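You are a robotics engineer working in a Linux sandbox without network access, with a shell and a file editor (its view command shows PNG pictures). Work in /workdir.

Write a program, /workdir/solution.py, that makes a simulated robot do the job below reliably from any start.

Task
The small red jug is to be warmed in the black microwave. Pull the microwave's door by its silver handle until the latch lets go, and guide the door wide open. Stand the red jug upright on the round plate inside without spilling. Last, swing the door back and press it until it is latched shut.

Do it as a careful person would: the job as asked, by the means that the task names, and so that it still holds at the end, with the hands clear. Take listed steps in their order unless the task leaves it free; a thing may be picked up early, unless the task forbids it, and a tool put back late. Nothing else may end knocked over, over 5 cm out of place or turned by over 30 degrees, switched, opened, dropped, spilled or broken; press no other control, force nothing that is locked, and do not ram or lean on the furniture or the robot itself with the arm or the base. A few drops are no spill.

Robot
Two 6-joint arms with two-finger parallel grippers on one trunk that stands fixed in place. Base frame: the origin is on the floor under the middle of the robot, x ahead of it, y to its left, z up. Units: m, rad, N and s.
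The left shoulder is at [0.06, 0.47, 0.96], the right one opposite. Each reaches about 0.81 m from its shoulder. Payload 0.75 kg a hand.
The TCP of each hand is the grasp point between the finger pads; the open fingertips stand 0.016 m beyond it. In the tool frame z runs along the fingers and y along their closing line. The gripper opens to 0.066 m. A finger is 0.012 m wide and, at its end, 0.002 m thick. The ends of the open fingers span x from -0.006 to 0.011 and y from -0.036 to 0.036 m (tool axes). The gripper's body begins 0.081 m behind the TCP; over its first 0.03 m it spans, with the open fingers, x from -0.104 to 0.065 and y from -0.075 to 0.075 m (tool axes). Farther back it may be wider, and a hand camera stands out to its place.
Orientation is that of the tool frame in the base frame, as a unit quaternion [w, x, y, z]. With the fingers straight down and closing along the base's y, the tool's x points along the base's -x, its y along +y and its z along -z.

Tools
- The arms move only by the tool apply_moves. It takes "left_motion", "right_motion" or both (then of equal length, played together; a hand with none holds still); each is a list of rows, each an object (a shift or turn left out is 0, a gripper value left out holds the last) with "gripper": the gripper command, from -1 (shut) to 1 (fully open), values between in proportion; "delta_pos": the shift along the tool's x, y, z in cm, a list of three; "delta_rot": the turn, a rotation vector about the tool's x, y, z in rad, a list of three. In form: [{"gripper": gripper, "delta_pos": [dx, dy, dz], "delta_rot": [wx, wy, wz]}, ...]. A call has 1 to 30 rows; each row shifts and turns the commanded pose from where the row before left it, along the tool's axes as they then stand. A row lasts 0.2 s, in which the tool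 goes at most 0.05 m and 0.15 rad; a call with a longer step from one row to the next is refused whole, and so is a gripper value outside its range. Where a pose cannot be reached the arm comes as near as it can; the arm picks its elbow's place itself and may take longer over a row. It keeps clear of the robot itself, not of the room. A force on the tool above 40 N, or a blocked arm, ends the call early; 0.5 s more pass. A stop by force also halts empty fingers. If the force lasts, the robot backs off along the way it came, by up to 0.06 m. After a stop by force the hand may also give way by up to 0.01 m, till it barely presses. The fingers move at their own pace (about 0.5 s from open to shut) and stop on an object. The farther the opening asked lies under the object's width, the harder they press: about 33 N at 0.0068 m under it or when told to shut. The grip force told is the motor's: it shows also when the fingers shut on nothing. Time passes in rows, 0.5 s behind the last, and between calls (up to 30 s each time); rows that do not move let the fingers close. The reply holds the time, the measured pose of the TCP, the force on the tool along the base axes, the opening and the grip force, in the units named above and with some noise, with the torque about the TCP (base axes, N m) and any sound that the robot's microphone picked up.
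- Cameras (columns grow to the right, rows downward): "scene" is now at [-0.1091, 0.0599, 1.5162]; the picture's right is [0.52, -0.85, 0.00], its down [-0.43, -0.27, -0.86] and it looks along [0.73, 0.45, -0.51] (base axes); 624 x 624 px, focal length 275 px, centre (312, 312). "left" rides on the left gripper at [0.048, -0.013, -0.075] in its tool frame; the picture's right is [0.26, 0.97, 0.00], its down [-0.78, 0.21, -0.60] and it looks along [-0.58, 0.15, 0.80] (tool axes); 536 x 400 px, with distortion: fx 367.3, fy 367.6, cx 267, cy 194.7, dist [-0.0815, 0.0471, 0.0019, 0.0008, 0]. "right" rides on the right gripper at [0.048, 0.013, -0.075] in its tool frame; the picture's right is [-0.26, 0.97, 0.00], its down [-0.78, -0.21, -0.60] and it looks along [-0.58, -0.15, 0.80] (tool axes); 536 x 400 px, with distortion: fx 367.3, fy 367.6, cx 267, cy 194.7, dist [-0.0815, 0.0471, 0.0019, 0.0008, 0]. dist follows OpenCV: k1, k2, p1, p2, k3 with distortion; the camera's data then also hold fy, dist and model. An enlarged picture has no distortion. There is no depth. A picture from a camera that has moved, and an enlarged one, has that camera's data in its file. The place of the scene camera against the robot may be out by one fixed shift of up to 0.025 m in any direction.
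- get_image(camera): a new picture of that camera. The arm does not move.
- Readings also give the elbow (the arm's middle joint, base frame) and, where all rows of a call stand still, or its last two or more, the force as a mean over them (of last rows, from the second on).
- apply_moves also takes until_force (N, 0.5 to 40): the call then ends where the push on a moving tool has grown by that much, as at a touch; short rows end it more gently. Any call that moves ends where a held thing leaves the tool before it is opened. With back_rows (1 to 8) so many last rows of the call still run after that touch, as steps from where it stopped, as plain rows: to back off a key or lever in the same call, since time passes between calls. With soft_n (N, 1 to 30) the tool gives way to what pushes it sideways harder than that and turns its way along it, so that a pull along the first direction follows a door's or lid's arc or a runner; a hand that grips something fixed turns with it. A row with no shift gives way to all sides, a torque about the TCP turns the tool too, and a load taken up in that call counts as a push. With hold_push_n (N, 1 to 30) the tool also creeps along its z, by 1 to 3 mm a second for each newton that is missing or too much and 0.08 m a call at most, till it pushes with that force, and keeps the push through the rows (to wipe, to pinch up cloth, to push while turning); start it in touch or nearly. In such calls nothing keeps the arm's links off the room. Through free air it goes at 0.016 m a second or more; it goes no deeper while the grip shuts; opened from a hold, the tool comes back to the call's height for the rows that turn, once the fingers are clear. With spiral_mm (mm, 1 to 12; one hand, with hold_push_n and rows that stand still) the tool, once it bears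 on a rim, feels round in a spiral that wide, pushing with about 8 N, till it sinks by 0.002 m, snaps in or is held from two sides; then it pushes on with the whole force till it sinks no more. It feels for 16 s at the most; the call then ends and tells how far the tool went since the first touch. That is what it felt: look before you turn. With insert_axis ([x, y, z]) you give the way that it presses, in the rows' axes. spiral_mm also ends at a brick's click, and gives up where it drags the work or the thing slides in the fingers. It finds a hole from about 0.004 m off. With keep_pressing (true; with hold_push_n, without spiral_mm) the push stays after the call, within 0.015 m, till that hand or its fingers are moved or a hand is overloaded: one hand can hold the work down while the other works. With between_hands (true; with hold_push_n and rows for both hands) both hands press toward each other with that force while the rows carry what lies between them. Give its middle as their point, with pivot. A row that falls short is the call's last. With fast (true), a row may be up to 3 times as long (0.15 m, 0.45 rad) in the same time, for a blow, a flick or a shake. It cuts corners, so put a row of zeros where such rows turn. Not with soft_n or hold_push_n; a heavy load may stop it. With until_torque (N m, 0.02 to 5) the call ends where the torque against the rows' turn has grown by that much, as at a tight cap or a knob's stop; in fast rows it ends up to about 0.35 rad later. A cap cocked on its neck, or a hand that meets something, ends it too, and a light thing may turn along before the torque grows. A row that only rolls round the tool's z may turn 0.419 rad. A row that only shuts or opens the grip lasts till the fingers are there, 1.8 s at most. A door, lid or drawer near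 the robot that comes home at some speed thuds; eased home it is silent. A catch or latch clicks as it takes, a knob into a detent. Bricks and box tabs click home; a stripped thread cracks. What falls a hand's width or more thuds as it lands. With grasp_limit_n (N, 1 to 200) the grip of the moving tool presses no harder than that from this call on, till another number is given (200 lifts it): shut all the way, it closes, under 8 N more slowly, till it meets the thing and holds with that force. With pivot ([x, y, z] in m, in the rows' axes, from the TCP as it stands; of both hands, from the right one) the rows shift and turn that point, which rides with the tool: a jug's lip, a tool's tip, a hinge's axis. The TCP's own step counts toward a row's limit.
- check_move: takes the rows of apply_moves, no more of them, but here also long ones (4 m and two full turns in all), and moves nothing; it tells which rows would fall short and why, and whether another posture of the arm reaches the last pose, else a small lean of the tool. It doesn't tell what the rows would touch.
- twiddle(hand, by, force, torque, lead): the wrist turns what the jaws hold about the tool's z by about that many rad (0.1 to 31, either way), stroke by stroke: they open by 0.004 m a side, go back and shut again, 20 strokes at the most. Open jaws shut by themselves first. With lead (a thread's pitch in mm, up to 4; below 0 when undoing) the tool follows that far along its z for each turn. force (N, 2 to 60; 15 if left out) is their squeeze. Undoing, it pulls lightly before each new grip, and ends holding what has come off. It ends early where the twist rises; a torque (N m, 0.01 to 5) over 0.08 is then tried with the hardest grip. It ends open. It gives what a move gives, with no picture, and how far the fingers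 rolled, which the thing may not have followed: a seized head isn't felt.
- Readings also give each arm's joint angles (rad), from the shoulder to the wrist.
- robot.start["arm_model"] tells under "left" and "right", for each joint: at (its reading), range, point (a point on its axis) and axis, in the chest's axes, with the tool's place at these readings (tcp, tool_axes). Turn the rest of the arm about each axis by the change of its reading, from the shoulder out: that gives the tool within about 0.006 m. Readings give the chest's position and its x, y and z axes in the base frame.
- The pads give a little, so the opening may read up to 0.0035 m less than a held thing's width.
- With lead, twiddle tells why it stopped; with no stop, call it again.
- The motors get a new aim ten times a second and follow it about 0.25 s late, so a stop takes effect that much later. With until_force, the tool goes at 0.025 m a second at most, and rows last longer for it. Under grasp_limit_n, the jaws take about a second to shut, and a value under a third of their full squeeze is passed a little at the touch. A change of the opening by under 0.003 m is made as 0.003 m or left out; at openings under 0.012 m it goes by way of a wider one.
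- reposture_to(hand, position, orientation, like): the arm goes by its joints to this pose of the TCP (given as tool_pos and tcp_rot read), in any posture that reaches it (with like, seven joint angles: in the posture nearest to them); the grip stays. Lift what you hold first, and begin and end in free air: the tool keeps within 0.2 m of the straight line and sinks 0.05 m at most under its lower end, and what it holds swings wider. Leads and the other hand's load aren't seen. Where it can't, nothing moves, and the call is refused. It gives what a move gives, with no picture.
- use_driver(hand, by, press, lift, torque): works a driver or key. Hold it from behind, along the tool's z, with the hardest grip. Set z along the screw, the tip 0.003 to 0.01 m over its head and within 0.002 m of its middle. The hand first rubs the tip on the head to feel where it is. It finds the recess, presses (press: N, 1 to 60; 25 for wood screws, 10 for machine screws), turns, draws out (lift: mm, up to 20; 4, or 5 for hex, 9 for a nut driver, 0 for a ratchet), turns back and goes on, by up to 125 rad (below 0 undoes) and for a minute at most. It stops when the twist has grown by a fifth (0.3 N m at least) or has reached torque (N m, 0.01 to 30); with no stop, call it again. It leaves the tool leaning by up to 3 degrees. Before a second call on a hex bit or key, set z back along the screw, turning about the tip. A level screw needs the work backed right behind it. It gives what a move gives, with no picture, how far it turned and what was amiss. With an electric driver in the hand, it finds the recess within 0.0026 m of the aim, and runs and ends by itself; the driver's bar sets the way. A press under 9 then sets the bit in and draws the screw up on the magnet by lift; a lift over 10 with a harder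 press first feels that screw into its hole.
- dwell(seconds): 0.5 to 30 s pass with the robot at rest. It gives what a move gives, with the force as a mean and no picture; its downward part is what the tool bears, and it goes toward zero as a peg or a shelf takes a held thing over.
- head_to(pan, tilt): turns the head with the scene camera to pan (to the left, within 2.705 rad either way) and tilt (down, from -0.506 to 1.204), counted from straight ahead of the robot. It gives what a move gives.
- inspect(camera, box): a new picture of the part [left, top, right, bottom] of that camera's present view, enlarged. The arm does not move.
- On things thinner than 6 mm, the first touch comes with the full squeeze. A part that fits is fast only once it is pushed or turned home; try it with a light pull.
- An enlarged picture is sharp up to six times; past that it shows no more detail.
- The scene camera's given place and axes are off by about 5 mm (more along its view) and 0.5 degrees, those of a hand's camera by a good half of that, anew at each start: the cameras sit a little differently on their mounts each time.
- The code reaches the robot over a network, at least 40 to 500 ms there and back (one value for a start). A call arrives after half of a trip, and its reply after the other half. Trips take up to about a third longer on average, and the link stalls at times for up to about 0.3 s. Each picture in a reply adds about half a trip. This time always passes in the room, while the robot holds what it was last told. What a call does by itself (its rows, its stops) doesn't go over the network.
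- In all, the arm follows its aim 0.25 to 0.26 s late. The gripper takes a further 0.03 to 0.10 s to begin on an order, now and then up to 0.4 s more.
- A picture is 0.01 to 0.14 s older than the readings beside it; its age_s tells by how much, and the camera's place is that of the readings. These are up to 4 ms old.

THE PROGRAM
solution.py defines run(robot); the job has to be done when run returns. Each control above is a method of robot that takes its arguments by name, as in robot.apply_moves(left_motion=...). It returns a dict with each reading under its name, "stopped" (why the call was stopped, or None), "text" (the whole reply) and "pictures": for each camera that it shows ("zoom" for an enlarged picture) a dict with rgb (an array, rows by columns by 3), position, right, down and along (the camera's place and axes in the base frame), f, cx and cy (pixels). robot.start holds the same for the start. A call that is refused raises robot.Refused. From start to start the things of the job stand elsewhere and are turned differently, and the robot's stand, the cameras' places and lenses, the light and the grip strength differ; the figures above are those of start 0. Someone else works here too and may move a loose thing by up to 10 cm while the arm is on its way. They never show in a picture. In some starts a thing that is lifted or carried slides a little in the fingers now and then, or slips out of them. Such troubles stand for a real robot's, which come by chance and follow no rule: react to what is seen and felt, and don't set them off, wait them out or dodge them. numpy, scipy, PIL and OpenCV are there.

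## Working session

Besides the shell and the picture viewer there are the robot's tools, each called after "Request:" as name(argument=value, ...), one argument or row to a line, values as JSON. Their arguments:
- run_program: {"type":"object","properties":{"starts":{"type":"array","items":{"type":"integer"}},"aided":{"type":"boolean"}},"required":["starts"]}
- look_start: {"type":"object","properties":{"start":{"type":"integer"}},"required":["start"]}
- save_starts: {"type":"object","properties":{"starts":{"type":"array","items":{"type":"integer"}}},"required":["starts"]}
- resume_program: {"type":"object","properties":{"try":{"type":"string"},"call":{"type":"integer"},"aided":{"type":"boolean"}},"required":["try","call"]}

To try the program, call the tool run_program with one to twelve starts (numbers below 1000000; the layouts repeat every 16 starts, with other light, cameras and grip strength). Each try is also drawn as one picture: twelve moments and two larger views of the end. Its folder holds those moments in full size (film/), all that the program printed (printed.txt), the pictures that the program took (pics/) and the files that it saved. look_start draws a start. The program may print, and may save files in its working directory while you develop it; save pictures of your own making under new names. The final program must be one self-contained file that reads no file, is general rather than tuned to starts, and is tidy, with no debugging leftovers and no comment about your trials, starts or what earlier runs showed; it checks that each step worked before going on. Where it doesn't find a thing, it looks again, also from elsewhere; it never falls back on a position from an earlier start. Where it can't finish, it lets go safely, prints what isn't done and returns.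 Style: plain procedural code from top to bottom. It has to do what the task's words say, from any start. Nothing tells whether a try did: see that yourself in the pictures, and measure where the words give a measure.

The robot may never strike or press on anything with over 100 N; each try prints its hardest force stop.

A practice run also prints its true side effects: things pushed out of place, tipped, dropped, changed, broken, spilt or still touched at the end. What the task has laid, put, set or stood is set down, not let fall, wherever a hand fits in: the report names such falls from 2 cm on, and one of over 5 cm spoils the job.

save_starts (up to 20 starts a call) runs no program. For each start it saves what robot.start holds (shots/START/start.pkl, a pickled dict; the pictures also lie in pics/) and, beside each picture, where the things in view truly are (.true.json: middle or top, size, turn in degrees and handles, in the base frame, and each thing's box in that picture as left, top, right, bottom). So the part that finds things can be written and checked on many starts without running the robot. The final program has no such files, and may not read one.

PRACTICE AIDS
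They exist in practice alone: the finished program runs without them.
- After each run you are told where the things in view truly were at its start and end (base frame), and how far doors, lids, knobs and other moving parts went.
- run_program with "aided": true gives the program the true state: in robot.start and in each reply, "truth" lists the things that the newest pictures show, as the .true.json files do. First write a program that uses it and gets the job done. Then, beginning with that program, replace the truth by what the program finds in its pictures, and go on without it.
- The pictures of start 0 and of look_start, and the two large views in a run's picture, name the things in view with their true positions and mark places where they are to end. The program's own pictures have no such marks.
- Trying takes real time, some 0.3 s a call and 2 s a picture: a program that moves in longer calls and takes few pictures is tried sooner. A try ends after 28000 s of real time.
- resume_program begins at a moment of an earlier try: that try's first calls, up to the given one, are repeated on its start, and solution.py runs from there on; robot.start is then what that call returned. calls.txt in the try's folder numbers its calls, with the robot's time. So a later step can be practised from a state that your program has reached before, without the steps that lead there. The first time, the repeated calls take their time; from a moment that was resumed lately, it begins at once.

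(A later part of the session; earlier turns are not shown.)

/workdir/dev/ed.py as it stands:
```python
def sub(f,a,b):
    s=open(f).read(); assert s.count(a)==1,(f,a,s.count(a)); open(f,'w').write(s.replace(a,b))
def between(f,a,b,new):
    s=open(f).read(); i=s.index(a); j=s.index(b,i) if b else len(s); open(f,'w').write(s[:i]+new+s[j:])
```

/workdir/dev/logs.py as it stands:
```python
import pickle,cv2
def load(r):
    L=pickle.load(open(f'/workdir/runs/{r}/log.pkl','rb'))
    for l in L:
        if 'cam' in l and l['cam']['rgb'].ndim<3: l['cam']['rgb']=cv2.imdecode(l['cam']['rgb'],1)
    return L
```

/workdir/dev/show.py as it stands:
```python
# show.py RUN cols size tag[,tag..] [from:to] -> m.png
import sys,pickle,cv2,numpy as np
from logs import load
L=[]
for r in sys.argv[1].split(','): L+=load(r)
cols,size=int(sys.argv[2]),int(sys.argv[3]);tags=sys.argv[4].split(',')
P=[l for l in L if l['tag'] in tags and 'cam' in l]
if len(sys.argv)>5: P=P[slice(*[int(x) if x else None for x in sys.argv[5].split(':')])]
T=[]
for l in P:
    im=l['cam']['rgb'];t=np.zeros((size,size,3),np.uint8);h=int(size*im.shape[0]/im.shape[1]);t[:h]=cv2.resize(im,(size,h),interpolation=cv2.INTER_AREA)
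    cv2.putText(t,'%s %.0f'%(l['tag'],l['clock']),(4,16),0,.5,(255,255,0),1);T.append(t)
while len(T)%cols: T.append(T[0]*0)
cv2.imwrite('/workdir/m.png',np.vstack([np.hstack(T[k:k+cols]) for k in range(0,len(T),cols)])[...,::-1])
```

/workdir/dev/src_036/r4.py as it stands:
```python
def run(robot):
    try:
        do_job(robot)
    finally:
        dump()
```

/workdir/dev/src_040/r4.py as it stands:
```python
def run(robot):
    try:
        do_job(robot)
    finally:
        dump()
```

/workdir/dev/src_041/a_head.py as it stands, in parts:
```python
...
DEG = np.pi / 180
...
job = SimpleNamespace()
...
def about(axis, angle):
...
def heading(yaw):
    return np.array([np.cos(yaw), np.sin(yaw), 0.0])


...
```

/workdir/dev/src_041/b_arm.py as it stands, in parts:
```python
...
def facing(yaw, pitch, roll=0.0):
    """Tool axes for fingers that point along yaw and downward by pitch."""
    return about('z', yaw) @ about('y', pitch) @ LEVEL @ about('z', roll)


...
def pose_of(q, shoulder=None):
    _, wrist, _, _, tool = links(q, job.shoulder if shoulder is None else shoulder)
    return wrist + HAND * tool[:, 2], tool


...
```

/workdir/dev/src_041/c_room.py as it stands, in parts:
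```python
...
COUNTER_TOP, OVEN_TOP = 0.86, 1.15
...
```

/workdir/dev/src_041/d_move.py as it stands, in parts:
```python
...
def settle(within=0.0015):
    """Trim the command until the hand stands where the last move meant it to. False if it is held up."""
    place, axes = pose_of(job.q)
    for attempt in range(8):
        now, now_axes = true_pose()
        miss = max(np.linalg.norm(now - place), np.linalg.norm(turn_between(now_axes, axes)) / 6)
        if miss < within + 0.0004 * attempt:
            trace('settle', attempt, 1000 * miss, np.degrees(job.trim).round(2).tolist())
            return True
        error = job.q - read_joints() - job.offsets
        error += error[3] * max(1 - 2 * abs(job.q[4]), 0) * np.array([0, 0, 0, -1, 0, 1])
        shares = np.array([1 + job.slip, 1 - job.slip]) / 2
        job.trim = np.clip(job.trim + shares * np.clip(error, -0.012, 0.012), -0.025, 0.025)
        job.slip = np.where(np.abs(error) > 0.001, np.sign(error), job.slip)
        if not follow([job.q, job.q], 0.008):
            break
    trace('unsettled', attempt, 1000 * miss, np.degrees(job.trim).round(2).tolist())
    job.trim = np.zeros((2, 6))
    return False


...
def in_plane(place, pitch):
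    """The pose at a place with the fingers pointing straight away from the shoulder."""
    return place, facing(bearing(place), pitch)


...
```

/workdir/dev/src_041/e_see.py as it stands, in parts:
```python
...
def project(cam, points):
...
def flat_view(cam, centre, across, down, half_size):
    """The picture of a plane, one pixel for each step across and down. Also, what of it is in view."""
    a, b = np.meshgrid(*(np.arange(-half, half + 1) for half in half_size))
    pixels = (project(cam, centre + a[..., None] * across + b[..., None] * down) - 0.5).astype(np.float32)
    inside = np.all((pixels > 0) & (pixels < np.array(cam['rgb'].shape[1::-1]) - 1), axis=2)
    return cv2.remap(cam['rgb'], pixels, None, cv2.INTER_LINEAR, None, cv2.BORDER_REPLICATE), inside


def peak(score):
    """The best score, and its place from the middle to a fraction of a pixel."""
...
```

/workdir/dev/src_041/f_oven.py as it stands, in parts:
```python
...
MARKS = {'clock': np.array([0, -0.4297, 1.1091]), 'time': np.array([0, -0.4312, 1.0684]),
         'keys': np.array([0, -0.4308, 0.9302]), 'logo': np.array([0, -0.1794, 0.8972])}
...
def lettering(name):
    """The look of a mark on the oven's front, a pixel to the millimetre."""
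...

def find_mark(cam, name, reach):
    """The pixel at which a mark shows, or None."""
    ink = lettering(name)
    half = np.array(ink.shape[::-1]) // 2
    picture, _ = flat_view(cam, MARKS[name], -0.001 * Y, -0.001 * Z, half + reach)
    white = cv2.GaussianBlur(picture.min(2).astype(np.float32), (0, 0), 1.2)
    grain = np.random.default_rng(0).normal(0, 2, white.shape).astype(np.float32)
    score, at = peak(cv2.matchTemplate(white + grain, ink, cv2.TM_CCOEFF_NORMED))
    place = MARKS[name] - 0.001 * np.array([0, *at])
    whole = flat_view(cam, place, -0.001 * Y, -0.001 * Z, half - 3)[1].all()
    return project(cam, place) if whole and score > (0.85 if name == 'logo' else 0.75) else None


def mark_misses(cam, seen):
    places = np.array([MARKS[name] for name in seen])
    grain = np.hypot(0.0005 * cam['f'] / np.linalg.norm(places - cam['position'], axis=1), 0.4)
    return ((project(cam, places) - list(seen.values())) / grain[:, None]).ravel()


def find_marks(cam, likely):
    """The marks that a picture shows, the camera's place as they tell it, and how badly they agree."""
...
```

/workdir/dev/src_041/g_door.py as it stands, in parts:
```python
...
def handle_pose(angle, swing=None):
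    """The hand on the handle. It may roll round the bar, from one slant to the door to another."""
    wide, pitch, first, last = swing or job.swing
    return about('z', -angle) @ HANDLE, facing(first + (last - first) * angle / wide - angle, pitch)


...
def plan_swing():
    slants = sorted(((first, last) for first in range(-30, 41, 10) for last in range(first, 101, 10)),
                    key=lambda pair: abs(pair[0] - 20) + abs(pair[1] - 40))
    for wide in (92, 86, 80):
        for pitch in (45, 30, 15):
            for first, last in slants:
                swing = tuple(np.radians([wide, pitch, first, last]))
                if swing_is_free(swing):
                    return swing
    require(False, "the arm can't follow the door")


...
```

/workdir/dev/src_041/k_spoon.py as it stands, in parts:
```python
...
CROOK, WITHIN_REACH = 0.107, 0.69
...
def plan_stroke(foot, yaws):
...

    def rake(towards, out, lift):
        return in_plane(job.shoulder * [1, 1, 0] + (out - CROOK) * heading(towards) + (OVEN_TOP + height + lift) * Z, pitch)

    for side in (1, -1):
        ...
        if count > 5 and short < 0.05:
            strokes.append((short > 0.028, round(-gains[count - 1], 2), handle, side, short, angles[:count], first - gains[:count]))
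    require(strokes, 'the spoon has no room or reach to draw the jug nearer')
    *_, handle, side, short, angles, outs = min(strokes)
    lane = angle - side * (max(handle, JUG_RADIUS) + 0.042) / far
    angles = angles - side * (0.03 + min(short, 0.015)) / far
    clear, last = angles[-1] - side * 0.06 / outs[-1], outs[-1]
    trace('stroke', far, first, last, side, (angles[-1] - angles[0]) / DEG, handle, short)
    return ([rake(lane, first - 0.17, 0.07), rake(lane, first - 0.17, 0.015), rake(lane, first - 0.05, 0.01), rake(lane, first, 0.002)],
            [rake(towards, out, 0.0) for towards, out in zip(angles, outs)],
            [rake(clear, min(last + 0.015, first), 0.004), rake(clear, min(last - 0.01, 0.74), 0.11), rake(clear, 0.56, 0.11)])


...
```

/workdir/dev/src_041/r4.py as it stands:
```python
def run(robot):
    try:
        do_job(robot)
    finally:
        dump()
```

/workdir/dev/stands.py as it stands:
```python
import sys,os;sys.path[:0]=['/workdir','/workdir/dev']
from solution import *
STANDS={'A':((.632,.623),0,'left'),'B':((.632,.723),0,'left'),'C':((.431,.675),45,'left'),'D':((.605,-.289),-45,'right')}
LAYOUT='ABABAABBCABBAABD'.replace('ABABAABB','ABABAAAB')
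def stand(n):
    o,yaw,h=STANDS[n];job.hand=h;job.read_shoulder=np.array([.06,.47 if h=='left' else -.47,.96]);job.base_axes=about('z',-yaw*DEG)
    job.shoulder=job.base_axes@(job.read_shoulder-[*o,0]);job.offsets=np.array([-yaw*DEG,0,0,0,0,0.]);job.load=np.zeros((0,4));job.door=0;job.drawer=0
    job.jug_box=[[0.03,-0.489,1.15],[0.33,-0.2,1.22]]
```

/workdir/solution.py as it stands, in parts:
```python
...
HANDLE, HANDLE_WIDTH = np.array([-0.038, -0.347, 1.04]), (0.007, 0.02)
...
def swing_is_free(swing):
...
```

View /workdir/m.png

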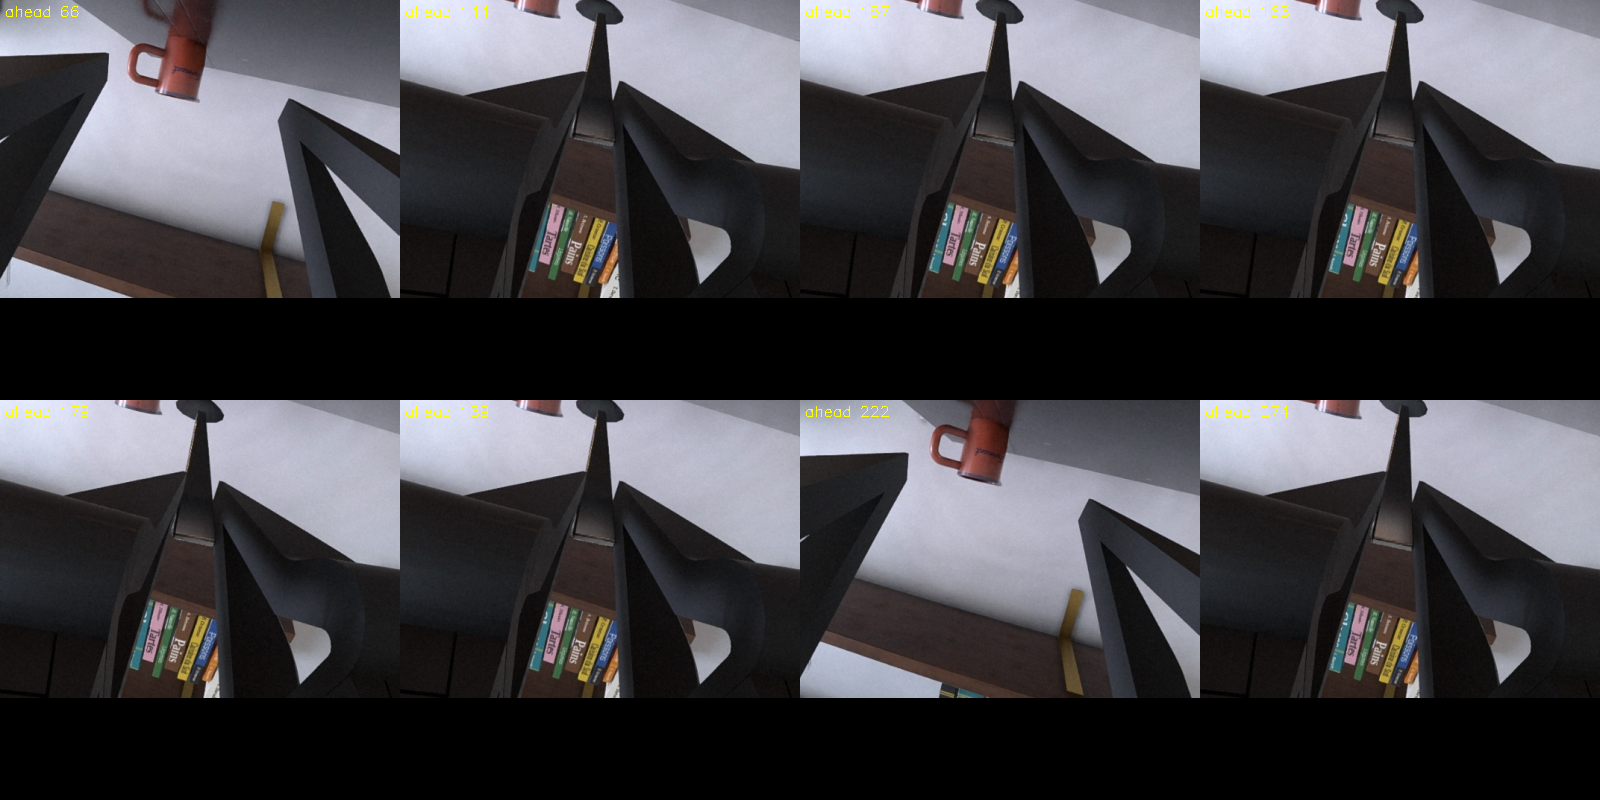

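```bash
cd /workdir/dev; cat > t44.py <<'E'
from stands import *
from logs import load
np.set_printoptions(precision=2,suppress=True,linewidth=200)
a,b=float(sys.argv[2]),float(sys.argv[3])
for l in load(sys.argv[1]):
    if l['tag']=='move' and a<=l['clock']<=b:
        P=lambda q:pose_of(q,l['shoulder'])[0]
        print('%.0f'%l['clock'],'goal',np.degrees(l['goal'][[1,2,4]]),'cmd',np.degrees((l['qc']-l['goal'])[[1,2,4]]),'meas',np.degrees((l['qm']-l['goal'])[[1,2,4]]),'dz %.1f'%(1000*(P(l['qm'])-P(l['goal']))[2]),l['F'],l['w'])
E
python3 t44.py 041_start124 955 986; grep -h "^[0-9]* lane" ../runs/041_*/trace.txt | cut -c1-70; python3 show.py 041_start85 3 520 lane,swept,lost,armed 0:6
```

```text
959 goal [44.47 23.54 34.76] cmd [ 0.44 -2.16  0.78] meas [-3.47  6.99 -3.83] dz -1.3 [-25.3, 12.5, -11.4] (0.0118, 33.4)
960 goal [44.47 23.54 34.76] cmd [ 1.13 -2.16  1.46] meas [-2.28  6.03 -2.43] dz -13.0 [-27.2, 15.2, -12.5] (0.0118, 33.4)
961 goal [44.47 23.54 34.76] cmd [ 1.47 -2.16  1.63] meas [-1.9   5.85 -2.16] dz -17.3 [-21.2, 9.5, -7.8] (0.0118, 33.8)
962 goal [44.47 23.54 34.76] cmd [ 1.47 -2.16  1.63] meas [-1.99  6.08 -2.48] dz -16.9 [-0.3, -0.5, 4.7] (0.0118, 33.1)
963 goal [44.47 23.54 34.76] cmd [ 1.47 -2.16  1.63] meas [-2.12  6.64 -2.75] dz -19.0 [-2.7, 1.0, 2.1] (0.0118, 33.4)
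964 goal [44.47 23.54 34.76] cmd [ 1.47 -2.16  1.63] meas [-2.16  6.78 -2.59] dz -20.3 [-5.6, 2.8, -1.0] (0.0118, 32.9)
965 goal [44.47 23.54 34.76] cmd [ 1.47 -2.16  1.63] meas [-1.98  6.43 -2.48] dz -20.0 [-24.6, 12.9, -11.4] (0.0118, 33.0)
966 goal [44.47 23.54 34.76] cmd [ 1.47 -2.16  1.63] meas [-2.04  6.57 -2.56] dz -20.1 [-11.6, 7.8, -4.5] (0.0118, 32.9)
967 goal [44.47 23.54 34.76] cmd [ 1.47 -2.16  1.63] meas [-2.08  6.71 -2.57] dz -20.7 [-23.6, 12.4, -10.7] (0.0118, 32.5)
974 goal [-0.41 94.09  9.09] cmd [-1.63  0.13 -0.2 ] meas [ 32.83 -46.75  14.42] dz -8.4 [30.4, -11.4, 8.4] (0.0118, 33.1)
980 goal [-0.41 94.09  9.09] cmd [-1.63  0.13 -0.2 ] meas [ 12.38 -15.06   3.42] dz -7.9 [20.5, -3.9, 3.8] (0.0118, 33.0)
985 goal [-0.41 94.09  9.09] cmd [-1.63  0.13 -0.2 ] meas [-0.43  1.59 -0.41] dz -8.2 [16.6, 2.4, 4.4] (0.0118, 32.6)
173 lane (0.0122, 32.8) [-0.0002  0.0003  0.001 ]
215 lane (0.0122, 33.0) [-0.0003 -0.0016 -0.0001]
175 lane (0.0118, 27.5) [ 0.0003 -0.     -0.0013]
213 lane (0.0118, 27.5) [ 0.0035  0.0001 -0.0019]
850 lane (0.0118, 33.0) [ 0.0001 -0.0003 -0.0102]
967 lane (0.0118, 32.5) [ 0.0006  0.0007 -0.0208]
188 lane (0.0122, 28.6) [ 0.0005  0.0008 -0.0008]
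200 lane (0.0122, 33.4) [-0.0009  0.0006  0.0004]
268 lane (0.0114, 33.0) [0.0009 0.0002 0.0004]
157 lane (0.0122, 26.1) [-0.0004 -0.0001 -0.0003]
195 lane (0.0121, 26.0) [0.0011 0.0001 0.0006]
169 lane (0.012, 33.3) [-0.     -0.0008 -0.0026]
190 lane (0.0122, 32.9) [ 0.0003  0.0008 -0.0007]
```

View /workdir/m.png

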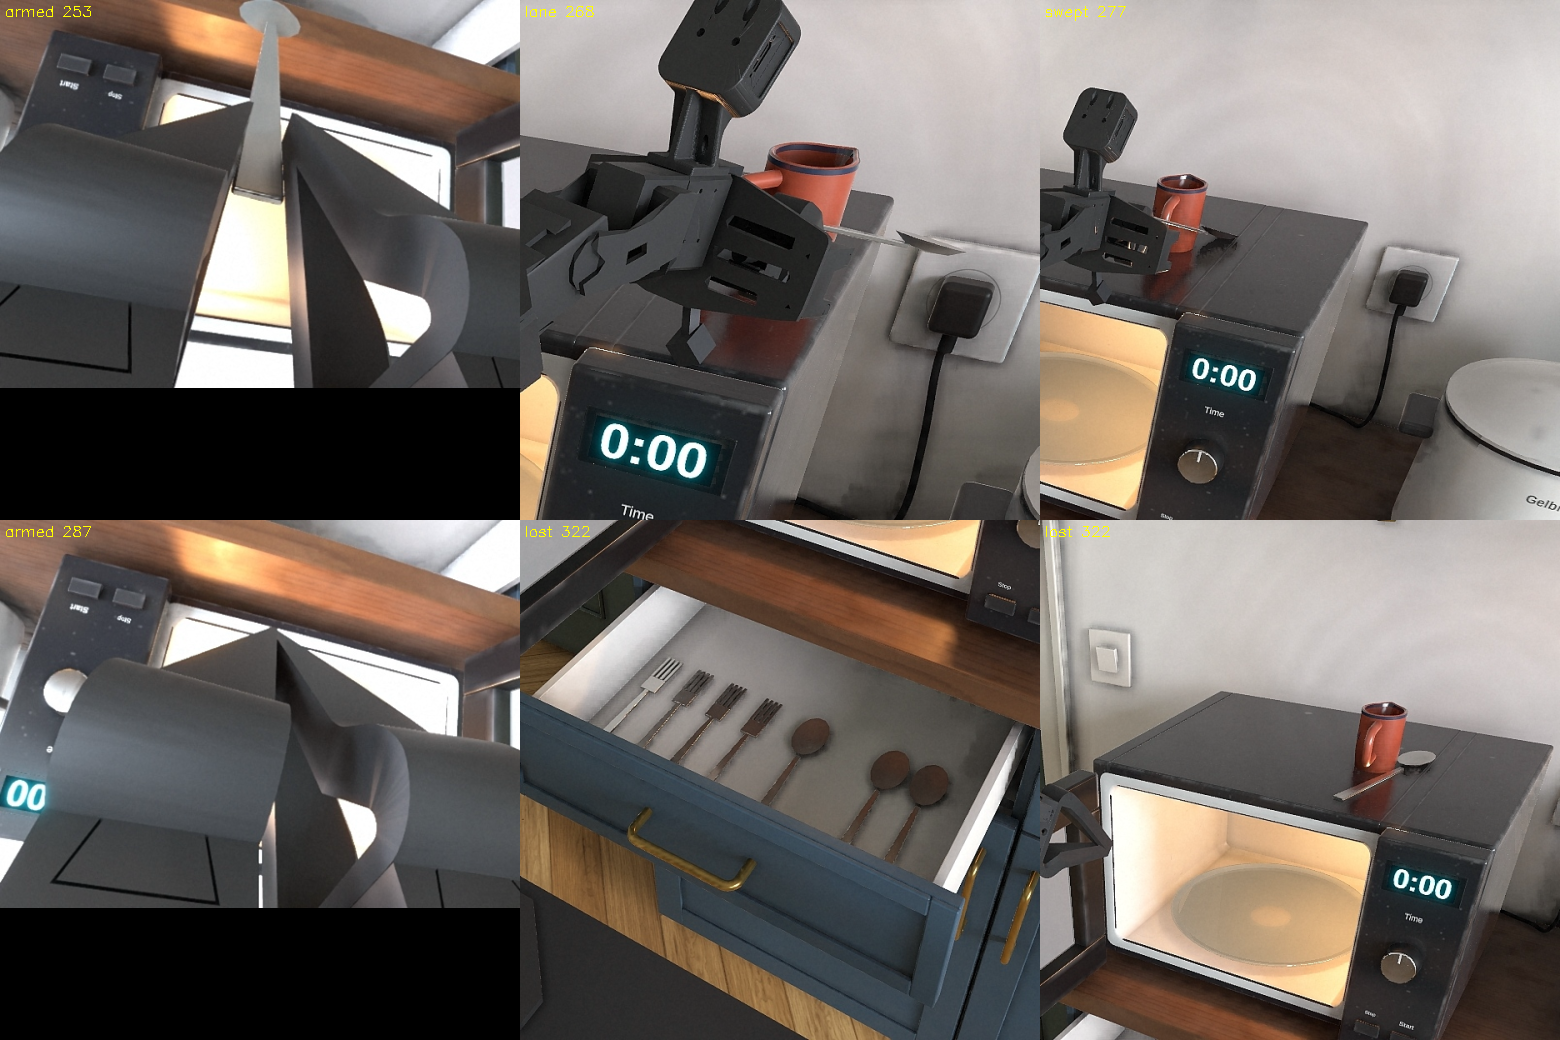

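```bash
cd /workdir/dev; cat > t45.py <<'E'
from stands import *
from logs import load
a,b=float(sys.argv[2]),float(sys.argv[3])
for l in load(sys.argv[1]):
    if l['tag']=='move' and a<=l['clock']<=b: print('%.0f'%l['clock'],l['w'],l['F'])
E
python3 t45.py 041_start85 243 290; grep -n "cut" ../runs/041_start85/trace.txt | cut -c1-420; sed -n 1,3p ../runs/041_start85/calls.txt | cut -c1-200; awk '$2>262 && $2<290' ../runs/041_start85/calls.txt | cut -c1-160; grep -c "left the tool" ../runs/03[7-9]*/trace.txt ../runs/04*/trace.txt | grep -v ":0"
```

```text
244 (0.0345, 0.1) [3.2, 1.0, 5.2]
245 (0.0345, 0.1) [8.4, -6.2, -4.9]
246 (0.0345, 0.1) [10.4, -5.3, -5.9]
247 (0.0114, 32.6) [8.3, -8.1, -1.3]
252 (0.0114, 33.3) [2.1, -2.0, -9.2]
253 (0.0114, 33.2) [1.3, -2.9, -8.3]
257 (0.0114, 33.0) [-13.5, 5.3, -8.5]
259 (0.0114, 33.2) [17.1, -5.8, 5.4]
260 (0.0114, 33.2) [16.3, -5.7, 5.9]
265 (0.0114, 32.7) [-24.6, 10.2, -10.5]
266 (0.0114, 32.9) [-17.2, 7.1, -4.8]
268 (0.0114, 32.9) [17.0, -8.8, 5.1]
268 (0.0114, 33.0) [16.9, -7.4, 2.9]
284 (0.0, 22.6) [12.0, -0.9, 8.2]
287 (0.0, 22.4) [0.3, 0.9, 6.4]
49:147 cut stopped in row 10 (left hand): the held thing left the tool; the commanded pose is now the measured one ['stopped in row 10 (left hand): the held thing left the tool; the commanded pose is now the measured one'] 22 [-0.6313 -0.364   2.1269  0.5264  0.8558 -0.8746] [-0.6909 -0.2753  2.4451  0.7812  0.5804 -1.2741]
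85:276 cut stopped in row 30 (left hand): the held thing left the tool; the commanded pose is now the measured one ['stopped in row 30 (left hand): the held thing left the tool; the commanded pose is now the measured one'] 30 [ 0.0476 -0.0175  1.6582  0.      0.1071 -0.    ] [-0.2371  0.3936  1.0904 -0.0148  0.2605  0.005 ]
1 0.9 s reposture_to
2 5.6 s apply_moves
3 6.5 s reposture_to
156 264.8 s apply_moves
157 265.7 s apply_moves
158 267.5 s apply_moves
159 268.4 s apply_moves
160 268.6 s inspect
161 276.2 s apply_moves
162 277.1 s reposture_to
163 277.4 s inspect
164 284.0 s apply_moves
165 286.9 s apply_moves
166 287.1 s get_image
167 287.6 s inspect
../runs/037_start66/trace.txt:1
../runs/037_start70/trace.txt:1
../runs/041_start85/trace.txt:2
```

```bash
cd /workdir/runs; for f in 037_* 040_* 041_*; do awk -v f=$f '/left the tool/{print f, $1, "after:", prev, "|", $3,$4,$5,$6} !/settle|afresh|down|leg|cut|snapshot/{prev=$2}' $f/trace.txt; done; echo; for f in 040_* 041_*; do echo $f $(grep " armed " $f/trace.txt | grep -v snapshot | awk '{printf "%s:%.2f ", $1, $5}' | cut -c1-80); done
```

```text
037_start66 142 after: spoon | stopped in row 10
037_start70 107 after: spoon | stopped in row 9
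041_start85 147 after: at | stopped in row 10
041_start85 276 after: lane | stopped in row 30

040_start66 181:0.62 225:0.53
040_start67 184:0.62 220:0.57
040_start69 184:0.64 239:0.63
040_start70 144:0.59 176:0.62
040_start71 144:0.44 174:0.55
040_start73 156:-0.01 234:0.29 278:0.36 309:0.18
040_start76 141:0.60 172:0.45 221:-0.01
040_start77
040_start78 165:0.29 204:-0.01
040_start79
040_start80 147:0.53 182:0.64
040_start92 140:-0.01
041_start105 156:0.81 200:0.77 233:0.80
041_start108 150:0.78 194:0.78 242:0.77
041_start124 139:0.81 149:0.81 162:0.79 173:0.80 183:0.79 265:0.80 279:0.79 289:0.79 299:0.82
041_start81 173:0.80 212:0.77
041_start82 178:0.84 226:0.79
041_start85 253:0.79 287:0.13
041_start88
041_start89 142:0.78 183:0.78 212:0.79
041_start90
041_start94 154:0.79 197:0.79
041_start95
041_start96 172:0.80 213:0.79
```

```bash
cd /workdir/dev; python3 t44.py 041_start108 163 174;  echo; python3 t44.py 041_start108 205 216; echo; python3 t44.py 041_start124 836 845; echo; python3 t44.py 041_start124 950 960; python3 - <<'E'
from logs import load
for l in load('041_start124'):
    if l['tag']=='move' and 955<=l['clock']<=961: print(repr(l['text'][:300]))
E
```

```text
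164 goal [44.9  23.62 32.55] cmd [-0.4  -1.08  0.44] meas [ 0.57 -0.93  1.27] dz -4.0 [-21.8, 4.7, -7.8] (0.0118, 27.8)
166 goal [44.9  23.62 32.55] cmd [-2.82 -0.21  0.02] meas [ 0.58 -0.51  0.74] dz -5.7 [2.7, -0.5, -8.2] (0.0118, 28.3)
167 goal [44.9  23.62 32.55] cmd [-3.4   0.3  -0.67] meas [-0.18  0.94 -0.41] dz -4.1 [6.3, -3.2, -4.7] (0.0118, 27.5)
169 goal [44.9  23.62 32.55] cmd [-0.97 -0.39 -0.25] meas [-0.78  2.7  -1.4 ] dz -7.7 [-16.5, 4.1, -9.4] (0.0118, 27.5)
170 goal [44.9  23.62 32.55] cmd [-0.28 -1.08  0.44] meas [0.15 0.3  0.17] dz -5.0 [-23.4, 4.0, -8.6] (0.0118, 27.3)
172 goal [44.9  23.62 32.55] cmd [-3.22 -1.38 -0.26] meas [-0.64  0.43 -0.61] dz 6.6 [18.4, -3.4, 0.6] (0.0118, 28.3)
174 goal [44.9  23.62 32.55] cmd [-0.44 -1.81  0.27] meas [-0.22 -0.59 -0.12] dz 8.1 [-18.5, 3.6, -7.0] (0.0118, 28.4)

206 goal [44.29 23.62 35.48] cmd [-0.21 -1.22  0.39] meas [-1.33  1.86 -0.8 ] dz 4.1 [-10.2, 5.6, -1.4] (0.0118, 28.1)
207 goal [44.29 23.62 35.48] cmd [ 0.48 -1.91  1.08] meas [-0.45  1.01 -0.12] dz -2.3 [-13.3, 6.3, -3.8] (0.0118, 28.1)
208 goal [44.29 23.62 35.48] cmd [ 0.92 -2.16  1.2 ] meas [-0.04  0.98 -0.01] dz -7.5 [-17.9, 9.1, -7.2] (0.0118, 27.6)
209 goal [44.29 23.62 35.48] cmd [ 0.96 -2.16  1.21] meas [0.08 0.96 0.02] dz -9.0 [-18.8, 8.5, -7.6] (0.0118, 27.6)
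211 goal [44.29 23.62 35.48] cmd [-2.73 -2.16  1.2 ] meas [-0.48  0.04  0.39] dz 4.4 [17.0, -8.2, 1.3] (0.0118, 28.4)
213 goal [44.29 23.62 35.48] cmd [ 0.88 -2.16 -0.34] meas [ 0.8  -0.68 -0.81] dz -1.8 [-7.9, 4.7, -0.5] (0.0118, 27.5)

836 goal [ 1.28 79.41 20.43] cmd [ 0.41 -1.96  0.46] meas [-0.37  0.13  0.39] dz 1.1 [-13.7, 2.1, -7.3] (0.0118, 32.8)
838 goal [ 0.59 90.79  9.73] cmd [-1.2  -1.23  0.46] meas [-0.24  0.51 -0.2 ] dz -1.4 [16.3, -2.5, 4.8] (0.0118, 32.8)
842 goal [44.91 23.54 32.67] cmd [ 0.12 -1.96  0.85] meas [-2.54  4.35 -2.45] dz 4.5 [-24.5, 6.7, -9.2] (0.0118, 33.0)
844 goal [44.91 23.54 32.67] cmd [ 0.8  -2.16  1.54] meas [-2.11  4.84 -2.29] dz -5.7 [3.3, -0.3, 4.4] (0.0118, 32.4)
845 goal [44.91 23.54 32.67] cmd [ 1.46 -2.16  1.63] meas [-1.9   5.09 -2.43] dz -10.0 [-3.0, -0.5, 5.7] (0.0118, 32.9)

950 goal [ 0.99 78.98 22.81] cmd [-0.66 -1.09 -0.19] meas [-1.87  1.86 -0.88] dz 4.9 [-12.1, 6.1, -7.2] (0.0118, 32.7)
952 goal [ 0.17 90.52 12.08] cmd [-2.28 -0.63 -0.19] meas [-1.04  0.91 -0.63] dz 4.3 [15.6, -7.5, 4.5] (0.0118, 32.9)
953 goal [ 0.17 90.52 12.08] cmd [-0.65 -1.09  0.26] meas [-1.03  1.23 -0.99] dz 2.7 [-2.6, 1.4, -2.0] (0.0118, 32.7)
954 goal [ 0.17 90.52 12.08] cmd [ 0.04 -1.77  0.95] meas [-1.01  0.77  0.17] dz 2.5 [-12.1, 7.9, -7.8] (0.0118, 32.6)
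955 goal [ 0.17 90.52 12.08] cmd [ 0.73 -2.16  0.44] meas [-0.32  0.18 -0.07] dz 1.8 [-8.3, 4.3, -2.0] (0.0118, 32.9)
959 goal [44.47 23.54 34.76] cmd [ 0.44 -2.16  0.78] meas [-3.47  6.99 -3.83] dz -1.3 [-25.3, 12.5, -11.4] (0.0118, 33.4)
'clock: 959.4\nleft_tool_pos: [0.7045, 0.1448, 1.1989]\nleft_tcp_rot: [0.608, 0.165, 0.762, -0.15]\nleft_ft_force: [-25.3, 12.5, -11.4]\nleft_moment: [-0.09, -0.27, 0.06]\nleft_width: 0.0118\nleft_grip_force: 33.4\nleft_joint angles: [0.471, 0.721, 0.0, 0.522, -0.031, 0.546, 0.059]\nleft_elbow: [0.276, 0.36,'
'clock: 960.5\nleft_tool_pos: [0.7078, 0.1449, 1.1872]\nleft_tcp_rot: [0.598, 0.164, 0.771, -0.144]\nleft_ft_force: [-27.2, 15.2, -12.5]\nleft_moment: [-0.16, -0.23, -0.06]\nleft_width: 0.0118\nleft_grip_force: 33.4\nleft_joint angles: [0.471, 0.742, 0.0, 0.508, -0.047, 0.571, 0.072]\nleft_elbow: [0.2801, 0.'
```

```bash
cd /workdir/dev/src; cat ../ed.py; PYTHONPATH=.. python3 - <<'E'
from ed import *
between('f_oven.py','def find_mark(','def mark_misses','''def find_mark(cam, name, reach):
    """The pixel at which a mark shows, or None. In a wide search it may also show larger or smaller."""
    ink, fits = lettering(name), []
    half = np.array(ink.shape[::-1]) // 2
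    for step in np.linspace(0.00086, 0.00114, 5) if reach > 50 else [0.001]:
        picture, _ = flat_view(cam, MARKS[name], -step * Y, -step * Z, half + reach)
        white = cv2.GaussianBlur(picture.min(2).astype(np.float32), (0, 0), 1.2)
        grain = np.random.default_rng(0).normal(0, 2, white.shape).astype(np.float32)
        score, at = peak(cv2.matchTemplate(white + grain, ink, cv2.TM_CCOEFF_NORMED))
        fits.append((score, MARKS[name] - step * np.array([0, *at])))
    score, place = max(fits, key=lambda fit: fit[0])
    whole = flat_view(cam, place, -0.001 * Y, -0.001 * Z, half - 3)[1].all()
    return project(cam, place) if whole and score > (0.85 if name == 'logo' else 0.75) else None


''')
sub('d_move.py',"""        error += error[3] * max(1 - 2 * abs(job.q[4]), 0) * np.array([0, 0, 0, -1, 0, 1])
""","""        # At a straight elbow or wrist, errors that make up for each other are left alone.
        error += error[2] * np.interp(job.q[2], [0.5, 0.7], [1, 0]) * np.array([0, 0.5, -1, 0, 0.5, 0])
        error += error[3] * max(1 - 2 * abs(job.q[4]), 0) * np.array([0, 0, 0, -1, 0, 1])
""")
sub('k_spoon.py',"""    def rake(towards, out, lift):
        return in_plane(job.shoulder * [1, 1, 0] + (out - CROOK) * heading(towards) + (OVEN_TOP + height + lift) * Z, pitch)
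""","""    def rake(towards, out, lift, slant=pitch):
        return in_plane(job.shoulder * [1, 1, 0] + (out - CROOK) * heading(towards) + (OVEN_TOP + height + lift) * Z, slant)
""")
sub('k_spoon.py',"[rake(lane, first - 0.17, 0.07), rake(lane, first - 0.17, 0.015), rake(lane, first - 0.05, 0.01), rake(lane, first, 0.002)]",
"[rake(lane, first - 0.17, 0.07), rake(lane, first - 0.17, 0.018, 15 * DEG), rake(lane, first - 0.05, 0.01), rake(lane, first, 0.002)]")
E
cd /workdir; ./b.sh r4.py; cd dev; cat > t46.py <<'E'
from stands import *
from logs import load
import glob
for r in sorted(glob.glob('/workdir/runs/04[01]_*')):
  r=r.split('/')[-1];out=[]
  for l in load(r):
    if l['tag']!='view': continue
    seen,_,cost=find_marks(l['cam'],np.array([0.015] * 3 + [0.04] * 3))
    d=max([np.linalg.norm(seen[k]-l['seen'][k]) for k in seen if k in l['seen']]+[0])
    out.append('%d>%d/%.0f/%.1f'%(len(l['seen']),len(seen),min(cost,99),d))
  print(r[4:],*out)
E
python3 t46.py
```

```text
def sub(f,a,b):
    s=open(f).read(); assert s.count(a)==1,(f,a,s.count(a)); open(f,'w').write(s.replace(a,b))
def between(f,a,b,new):
    s=open(f).read(); i=s.index(a); j=s.index(b,i) if b else len(s); open(f,'w').write(s[:i]+new+s[j:])
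start66 4>4/1/0.0 4>4/0/0.0 0>0/99/0.0 4>4/0/0.0 4>4/0/0.0 3>3/0/0.0 4>4/0/0.0
start67 4>4/3/0.0 4>4/0/0.0 3>0/99/0.0 4>4/0/0.0 4>4/0/0.0 3>3/0/0.0
start69 0>4/2/0.0 0>4/2/0.0 0>0/99/0.0 0>4/1/0.0 4>4/1/0.0 3>3/0/0.0 4>4/0/0.0 3>3/0/0.0 4>4/0/0.0 0>0/99/0.0 4>4/0/0.0
start70 4>4/1/0.0 4>4/0/0.0 0>3/0/0.0 4>4/0/0.0 4>4/0/0.0 3>3/0/0.0 4>4/0/0.0
start71 4>4/0/0.0 4>4/0/0.0 3>3/0/0.0 4>4/0/0.0 4>4/0/0.0 3>3/0/0.0
start73 4>4/6/0.0 4>4/0/0.0 0>0/99/0.0 4>4/0/0.0 4>4/0/0.0 3>3/0/0.0 4>4/0/0.0
start76 4>4/1/0.0 4>4/0/0.0 0>0/99/0.0 4>4/0/0.0 4>4/0/0.0 3>3/0/0.0 4>4/0/0.0
start77 4>4/2/0.0 4>4/0/0.0 3>3/0/0.0 4>4/0/0.0 4>4/0/0.0 3>3/0/0.0
start78 4>4/1/0.0 4>4/0/0.0 3>3/0/0.0 4>4/0/0.0 4>4/0/0.0 3>3/0/0.0
start79 3>3/2/0.0 2>2/0/0.0 3>3/0/0.0 3>3/0/0.0 2>2/0/0.0 3>3/0/0.0
start80 4>4/1/0.0 4>4/0/0.0 0>3/1/0.0 4>4/0/0.0 4>4/0/0.0 3>3/0/0.0 4>4/0/0.0
start92 4>4/1/0.0 4>4/0/0.0 3>3/0/0.0 4>4/0/0.0 4>4/0/0.0 3>3/0/0.0
start105 4>4/7/0.0 4>4/0/0.0 0>3/0/0.0 4>4/0/0.0 4>4/0/0.0 3>3/0/0.0 4>4/0/0.0
start108 4>4/2/0.0 4>4/0/0.0 4>4/0/0.0 4>4/0/0.0 4>4/0/0.0 3>3/0/0.0
start124 4>4/1/0.0 4>4/0/0.0 3>3/0/0.0 4>4/0/0.0 4>4/0/0.0 3>3/0/0.0
start81 4>4/1/0.0 4>4/0/0.0 3>3/0/0.0 4>4/0/0.0 4>4/0/0.0 3>3/0/0.0
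start82 4>4/1/0.0 4>4/0/0.0 0>3/0/0.0 4>4/0/0.0 4>4/0/0.0 3>3/0/0.0 4>4/0/0.0
start85 4>4/1/0.0 4>4/0/0.0 3>3/0/0.0 4>4/0/0.0 4>4/0/0.0 3>3/0/0.0
start88 0>4/3/0.0 4>4/3/0.0 0>3/0/0.0 3>3/0/0.0 3>3/0/0.0 4>4/0/0.0 0>0/99/0.0 3>3/0/0.0
start89 4>4/6/0.0 4>4/0/0.0 0>0/99/0.0 4>4/0/0.0 4>4/0/0.0 3>3/0/0.0 4>4/0/0.0
start90 0>4/1/0.0 0>4/1/0.0 0>0/99/0.0 0>4/1/0.0 0>4/1/0.0 0>3/1/0.0 0>4/1/0.0 0>3/1/0.0 0>4/1/0.0 0>0/99/0.0 0>4/1/0.0 0>3/1/0.0
start94 4>4/1/0.0 4>4/0/0.0 3>0/99/0.0 4>4/0/0.0 4>4/0/0.0 3>3/0/0.0
start95 3>3/3/0.0 3>3/0/0.0 3>3/0/0.0 3>3/0/0.0 2>2/0/0.0 3>3/0/0.0
start96 0>4/2/0.0 4>4/2/0.0 0>3/0/0.0 4>4/0/0.0 4>4/0/0.0 3>3/0/0.0 4>4/0/0.0 3>3/0/0.0
```

```bash
cd /workdir/dev; cat > t47.py <<'E'
from stands import *
import solution as S
for n in sys.argv[1]:
  stand(n)
  for z in (1.08,1.04,1.0,.96):
    S.HANDLE[2]=z
    for pitch in (75,60,45,30,15):
      best=None
      for wide in (96,92,89,86,83):
        ok=[(f,l) for f in range(-50,51,10) for l in range(f,121,10) if swing_is_free(tuple(np.radians([wide,pitch,f,l])))]
        if ok: best=wide,ok[:1],ok[-1:],len(ok);break
      print(n,z,pitch,best,flush=True)
E
(timeout 500 python3 t47.py D > /tmp/D.txt &  timeout 500 python3 t47.py C > /tmp/C.txt; wait); cat /tmp/D.txt /tmp/C.txt; nproc
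```

```text
D 1.08 75 None
D 1.08 60 None
D 1.08 45 None
D 1.08 30 None
D 1.08 15 None
D 1.04 75 None
D 1.04 60 None
D 1.04 45 None
D 1.04 30 None
D 1.04 15 (83, [(-50, 90)], [(30, 90)], 9)
D 1.0 75 None
D 1.0 60 None
D 1.0 45 (83, [(-50, 90)], [(50, 90)], 11)
D 1.0 30 (83, [(-50, 90)], [(30, 90)], 9)
D 1.0 15 (83, [(-50, 90)], [(10, 90)], 7)
D 0.96 75 None
D 0.96 60 None
D 0.96 45 (83, [(-50, 90)], [(40, 90)], 10)
D 0.96 30 (83, [(-50, 90)], [(20, 90)], 8)
D 0.96 15 (83, [(-50, 90)], [(10, 90)], 7)
C 1.08 75 None
C 1.08 60 (86, [(-50, -50)], [(-20, 80)], 34)
C 1.08 45 None
C 1.08 30 None
C 1.08 15 None
C 1.04 75 None
C 1.04 60 (89, [(-40, -40)], [(0, 80)], 25)
C 1.04 45 (86, [(-50, -50)], [(10, 90)], 20)
C 1.04 30 (83, [(-40, 80)], [(20, 90)], 14)
C 1.04 15 None
C 1.0 75 None
C 1.0 60 None
C 1.0 45 (86, [(-50, 90)], [(20, 90)], 8)
C 1.0 30 None
C 1.0 15 None
C 0.96 75 None
C 0.96 60 None
C 0.96 45 None
C 0.96 30 None
C 0.96 15 None
2
```

```bash
cd /workdir; ls runs/041_start88/film | head -20; ls runs/041_start88; python3 -c "
import cv2,glob,numpy as np
f=sorted(glob.glob('runs/041_start88/film/*'));print([cv2.imread(x).shape for x in f if x.endswith(('png','jpg'))][:14])"
```

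```text
00_0s.png
01_10s.png
02_18s.png
03_33s.png
04_42s.png
05_53s.png
06_60s.png
07_71s.png
08_78s.png
09_91s.png
10_96s.png
11_105s.png
calls.txt
film
film.png
log.pkl
pics
printed.txt
solution.py
trace.txt
[(400, 640, 3), (400, 640, 3), (400, 640, 3), (400, 640, 3), (400, 640, 3), (400, 640, 3), (400, 640, 3), (400, 640, 3), (400, 640, 3), (400, 640, 3), (400, 640, 3), (400, 640, 3)]
```

View /workdir/runs/041_start88/film.png

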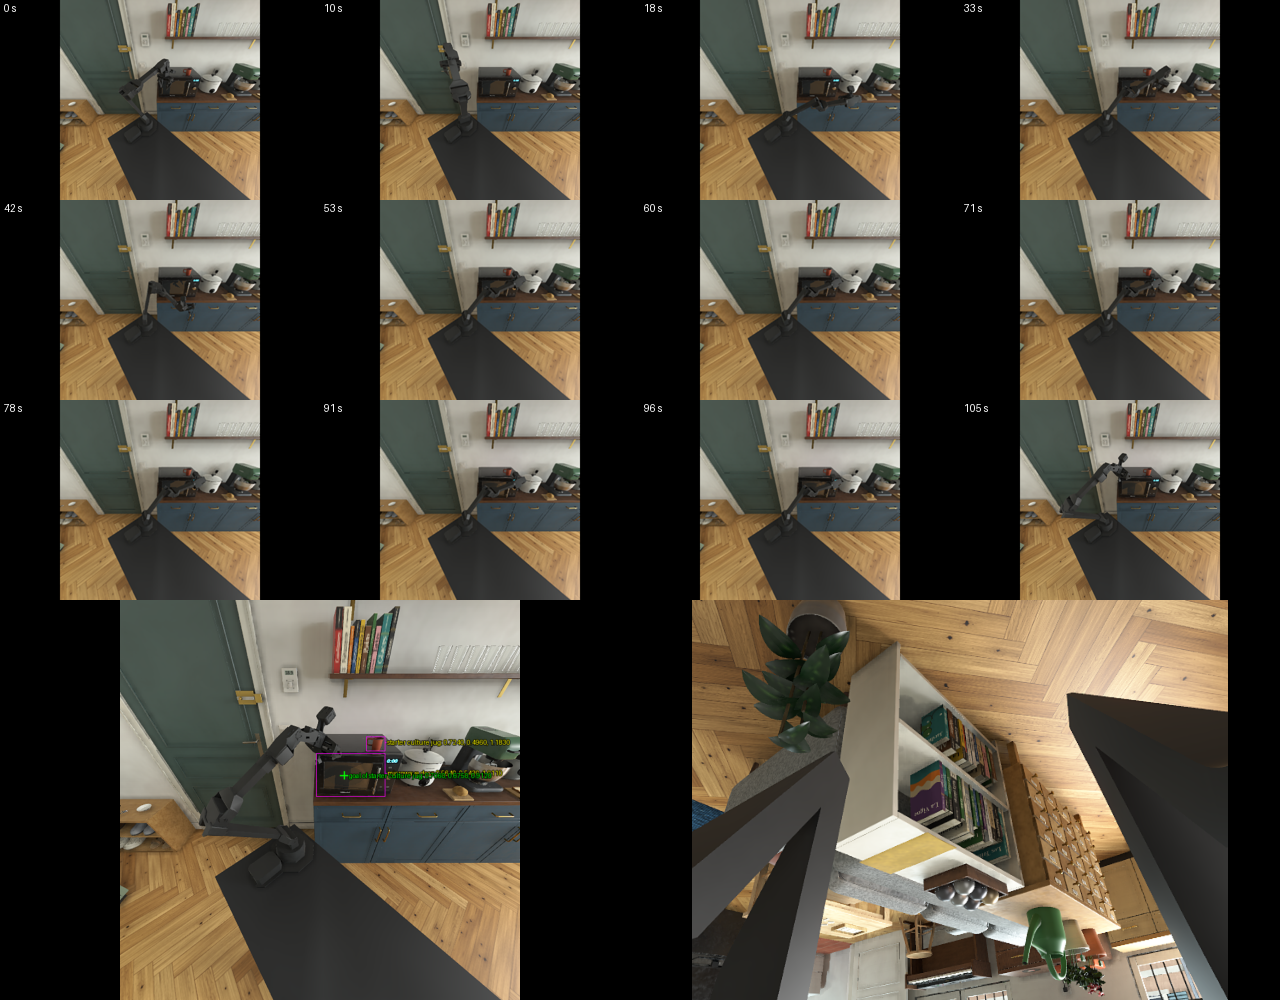

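```bash
cd /workdir/dev/src; PYTHONPATH=.. python3 - <<'E'
from ed import *
sub('g_door.py',"""    wide, pitch, first, last = swing or job.swing
    return about('z', -angle) @ HANDLE, facing(""","""    wide, pitch, first, last, lower = swing or job.swing
    return about('z', -angle) @ HANDLE - lower * Z, facing(""")
sub('g_door.py',"""    for wide in (92, 86, 80):
        for pitch in (45, 30, 15):
            for first, last in slants:
                swing = tuple(np.radians([wide, pitch, first, last]))
""","""    for wide in (92, 89, 86, 83, 80):
        for pitch, lower in ((45, 0.0), (45, 0.04), (60, 0.0), (30, 0.0)):
            for first, last in slants:
                swing = *np.radians([wide, pitch, first, last]), lower
""")
E
cd /workdir; ./b.sh r4.py; cd dev; python3 - <<'E'
from stands import *
import time
for n in 'ABCD':
    stand(n);t=time.time();print(n,np.degrees(plan_swing()).round(),time.time()-t)
for dx,dy in((.004,0),(-.004,0),(0,.004),(0,-.004),(.003,-.003),(-.003,.003)):
    for n in 'CD':
        stand(n);job.shoulder=job.shoulder+[dx,dy,0];print(n,np.degrees(plan_swing()).round(),end=' ')
    print()
E
grep -h "calibrated" ../runs/04*_start{79,95}/trace.txt ../runs/0*_start{31,47,63,15}/trace.txt 2>/dev/null | cut -c1-130
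```

```text
A [92. 45. 20. 40.  0.] 0.014269113540649414
B [92. 45. 20. 40.  0.] 0.010227441787719727
C [89. 60.  0. 70.  0.] 3.5744128227233887
D [83. 45. 20. 90.  2.] 8.03145170211792
C [89. 60.  0. 70.  0.] D [83. 45. 20. 90.  2.] 
C [89. 60.  0. 70.  0.] D [83. 45. 20. 90.  2.] 
C [ 89.  60. -10.  60.   0.] D [83. 45. 20. 90.  2.] 
C [89. 60.  0. 70.  0.] D [83. 45. 20. 90.  2.] 
C [89. 60.  0. 70.  0.] D [83. 45. 20. 90.  2.] 
C [ 89.  60. -10.  60.   0.] D [83. 45. 20. 90.  2.] 
32 calibrated 7.843 [-0.1669 -0.0573 -0.0644  0.2556  0.8473 -4.4848] [-0.2535 -0.5112  0.9586] [-0.0016 -0.0012 -0.0035  0.0038  
33 calibrated 13.79 [ 0.1135 -0.2689 -0.2826  0.208   1.0599 -4.8204] [-0.2543 -0.5119  0.9572] [-0.0053  0.0019  0.0053  0.0055  
55 calibrated 6.527 [ 0.7203 -0.0894 -0.052   0.0646  0.8859 -4.2452] [-0.2542 -0.5127  0.9586] [ 0.0025  0.0014 -0.0003  0.0024  
61 calibrated 7.894 [-0.62    0.2025 -0.2289  0.2413  1.0104 -4.1289] [-0.2548 -0.5055  0.9582] [-0.0025  0.0008  0.0037  0.0007  
```

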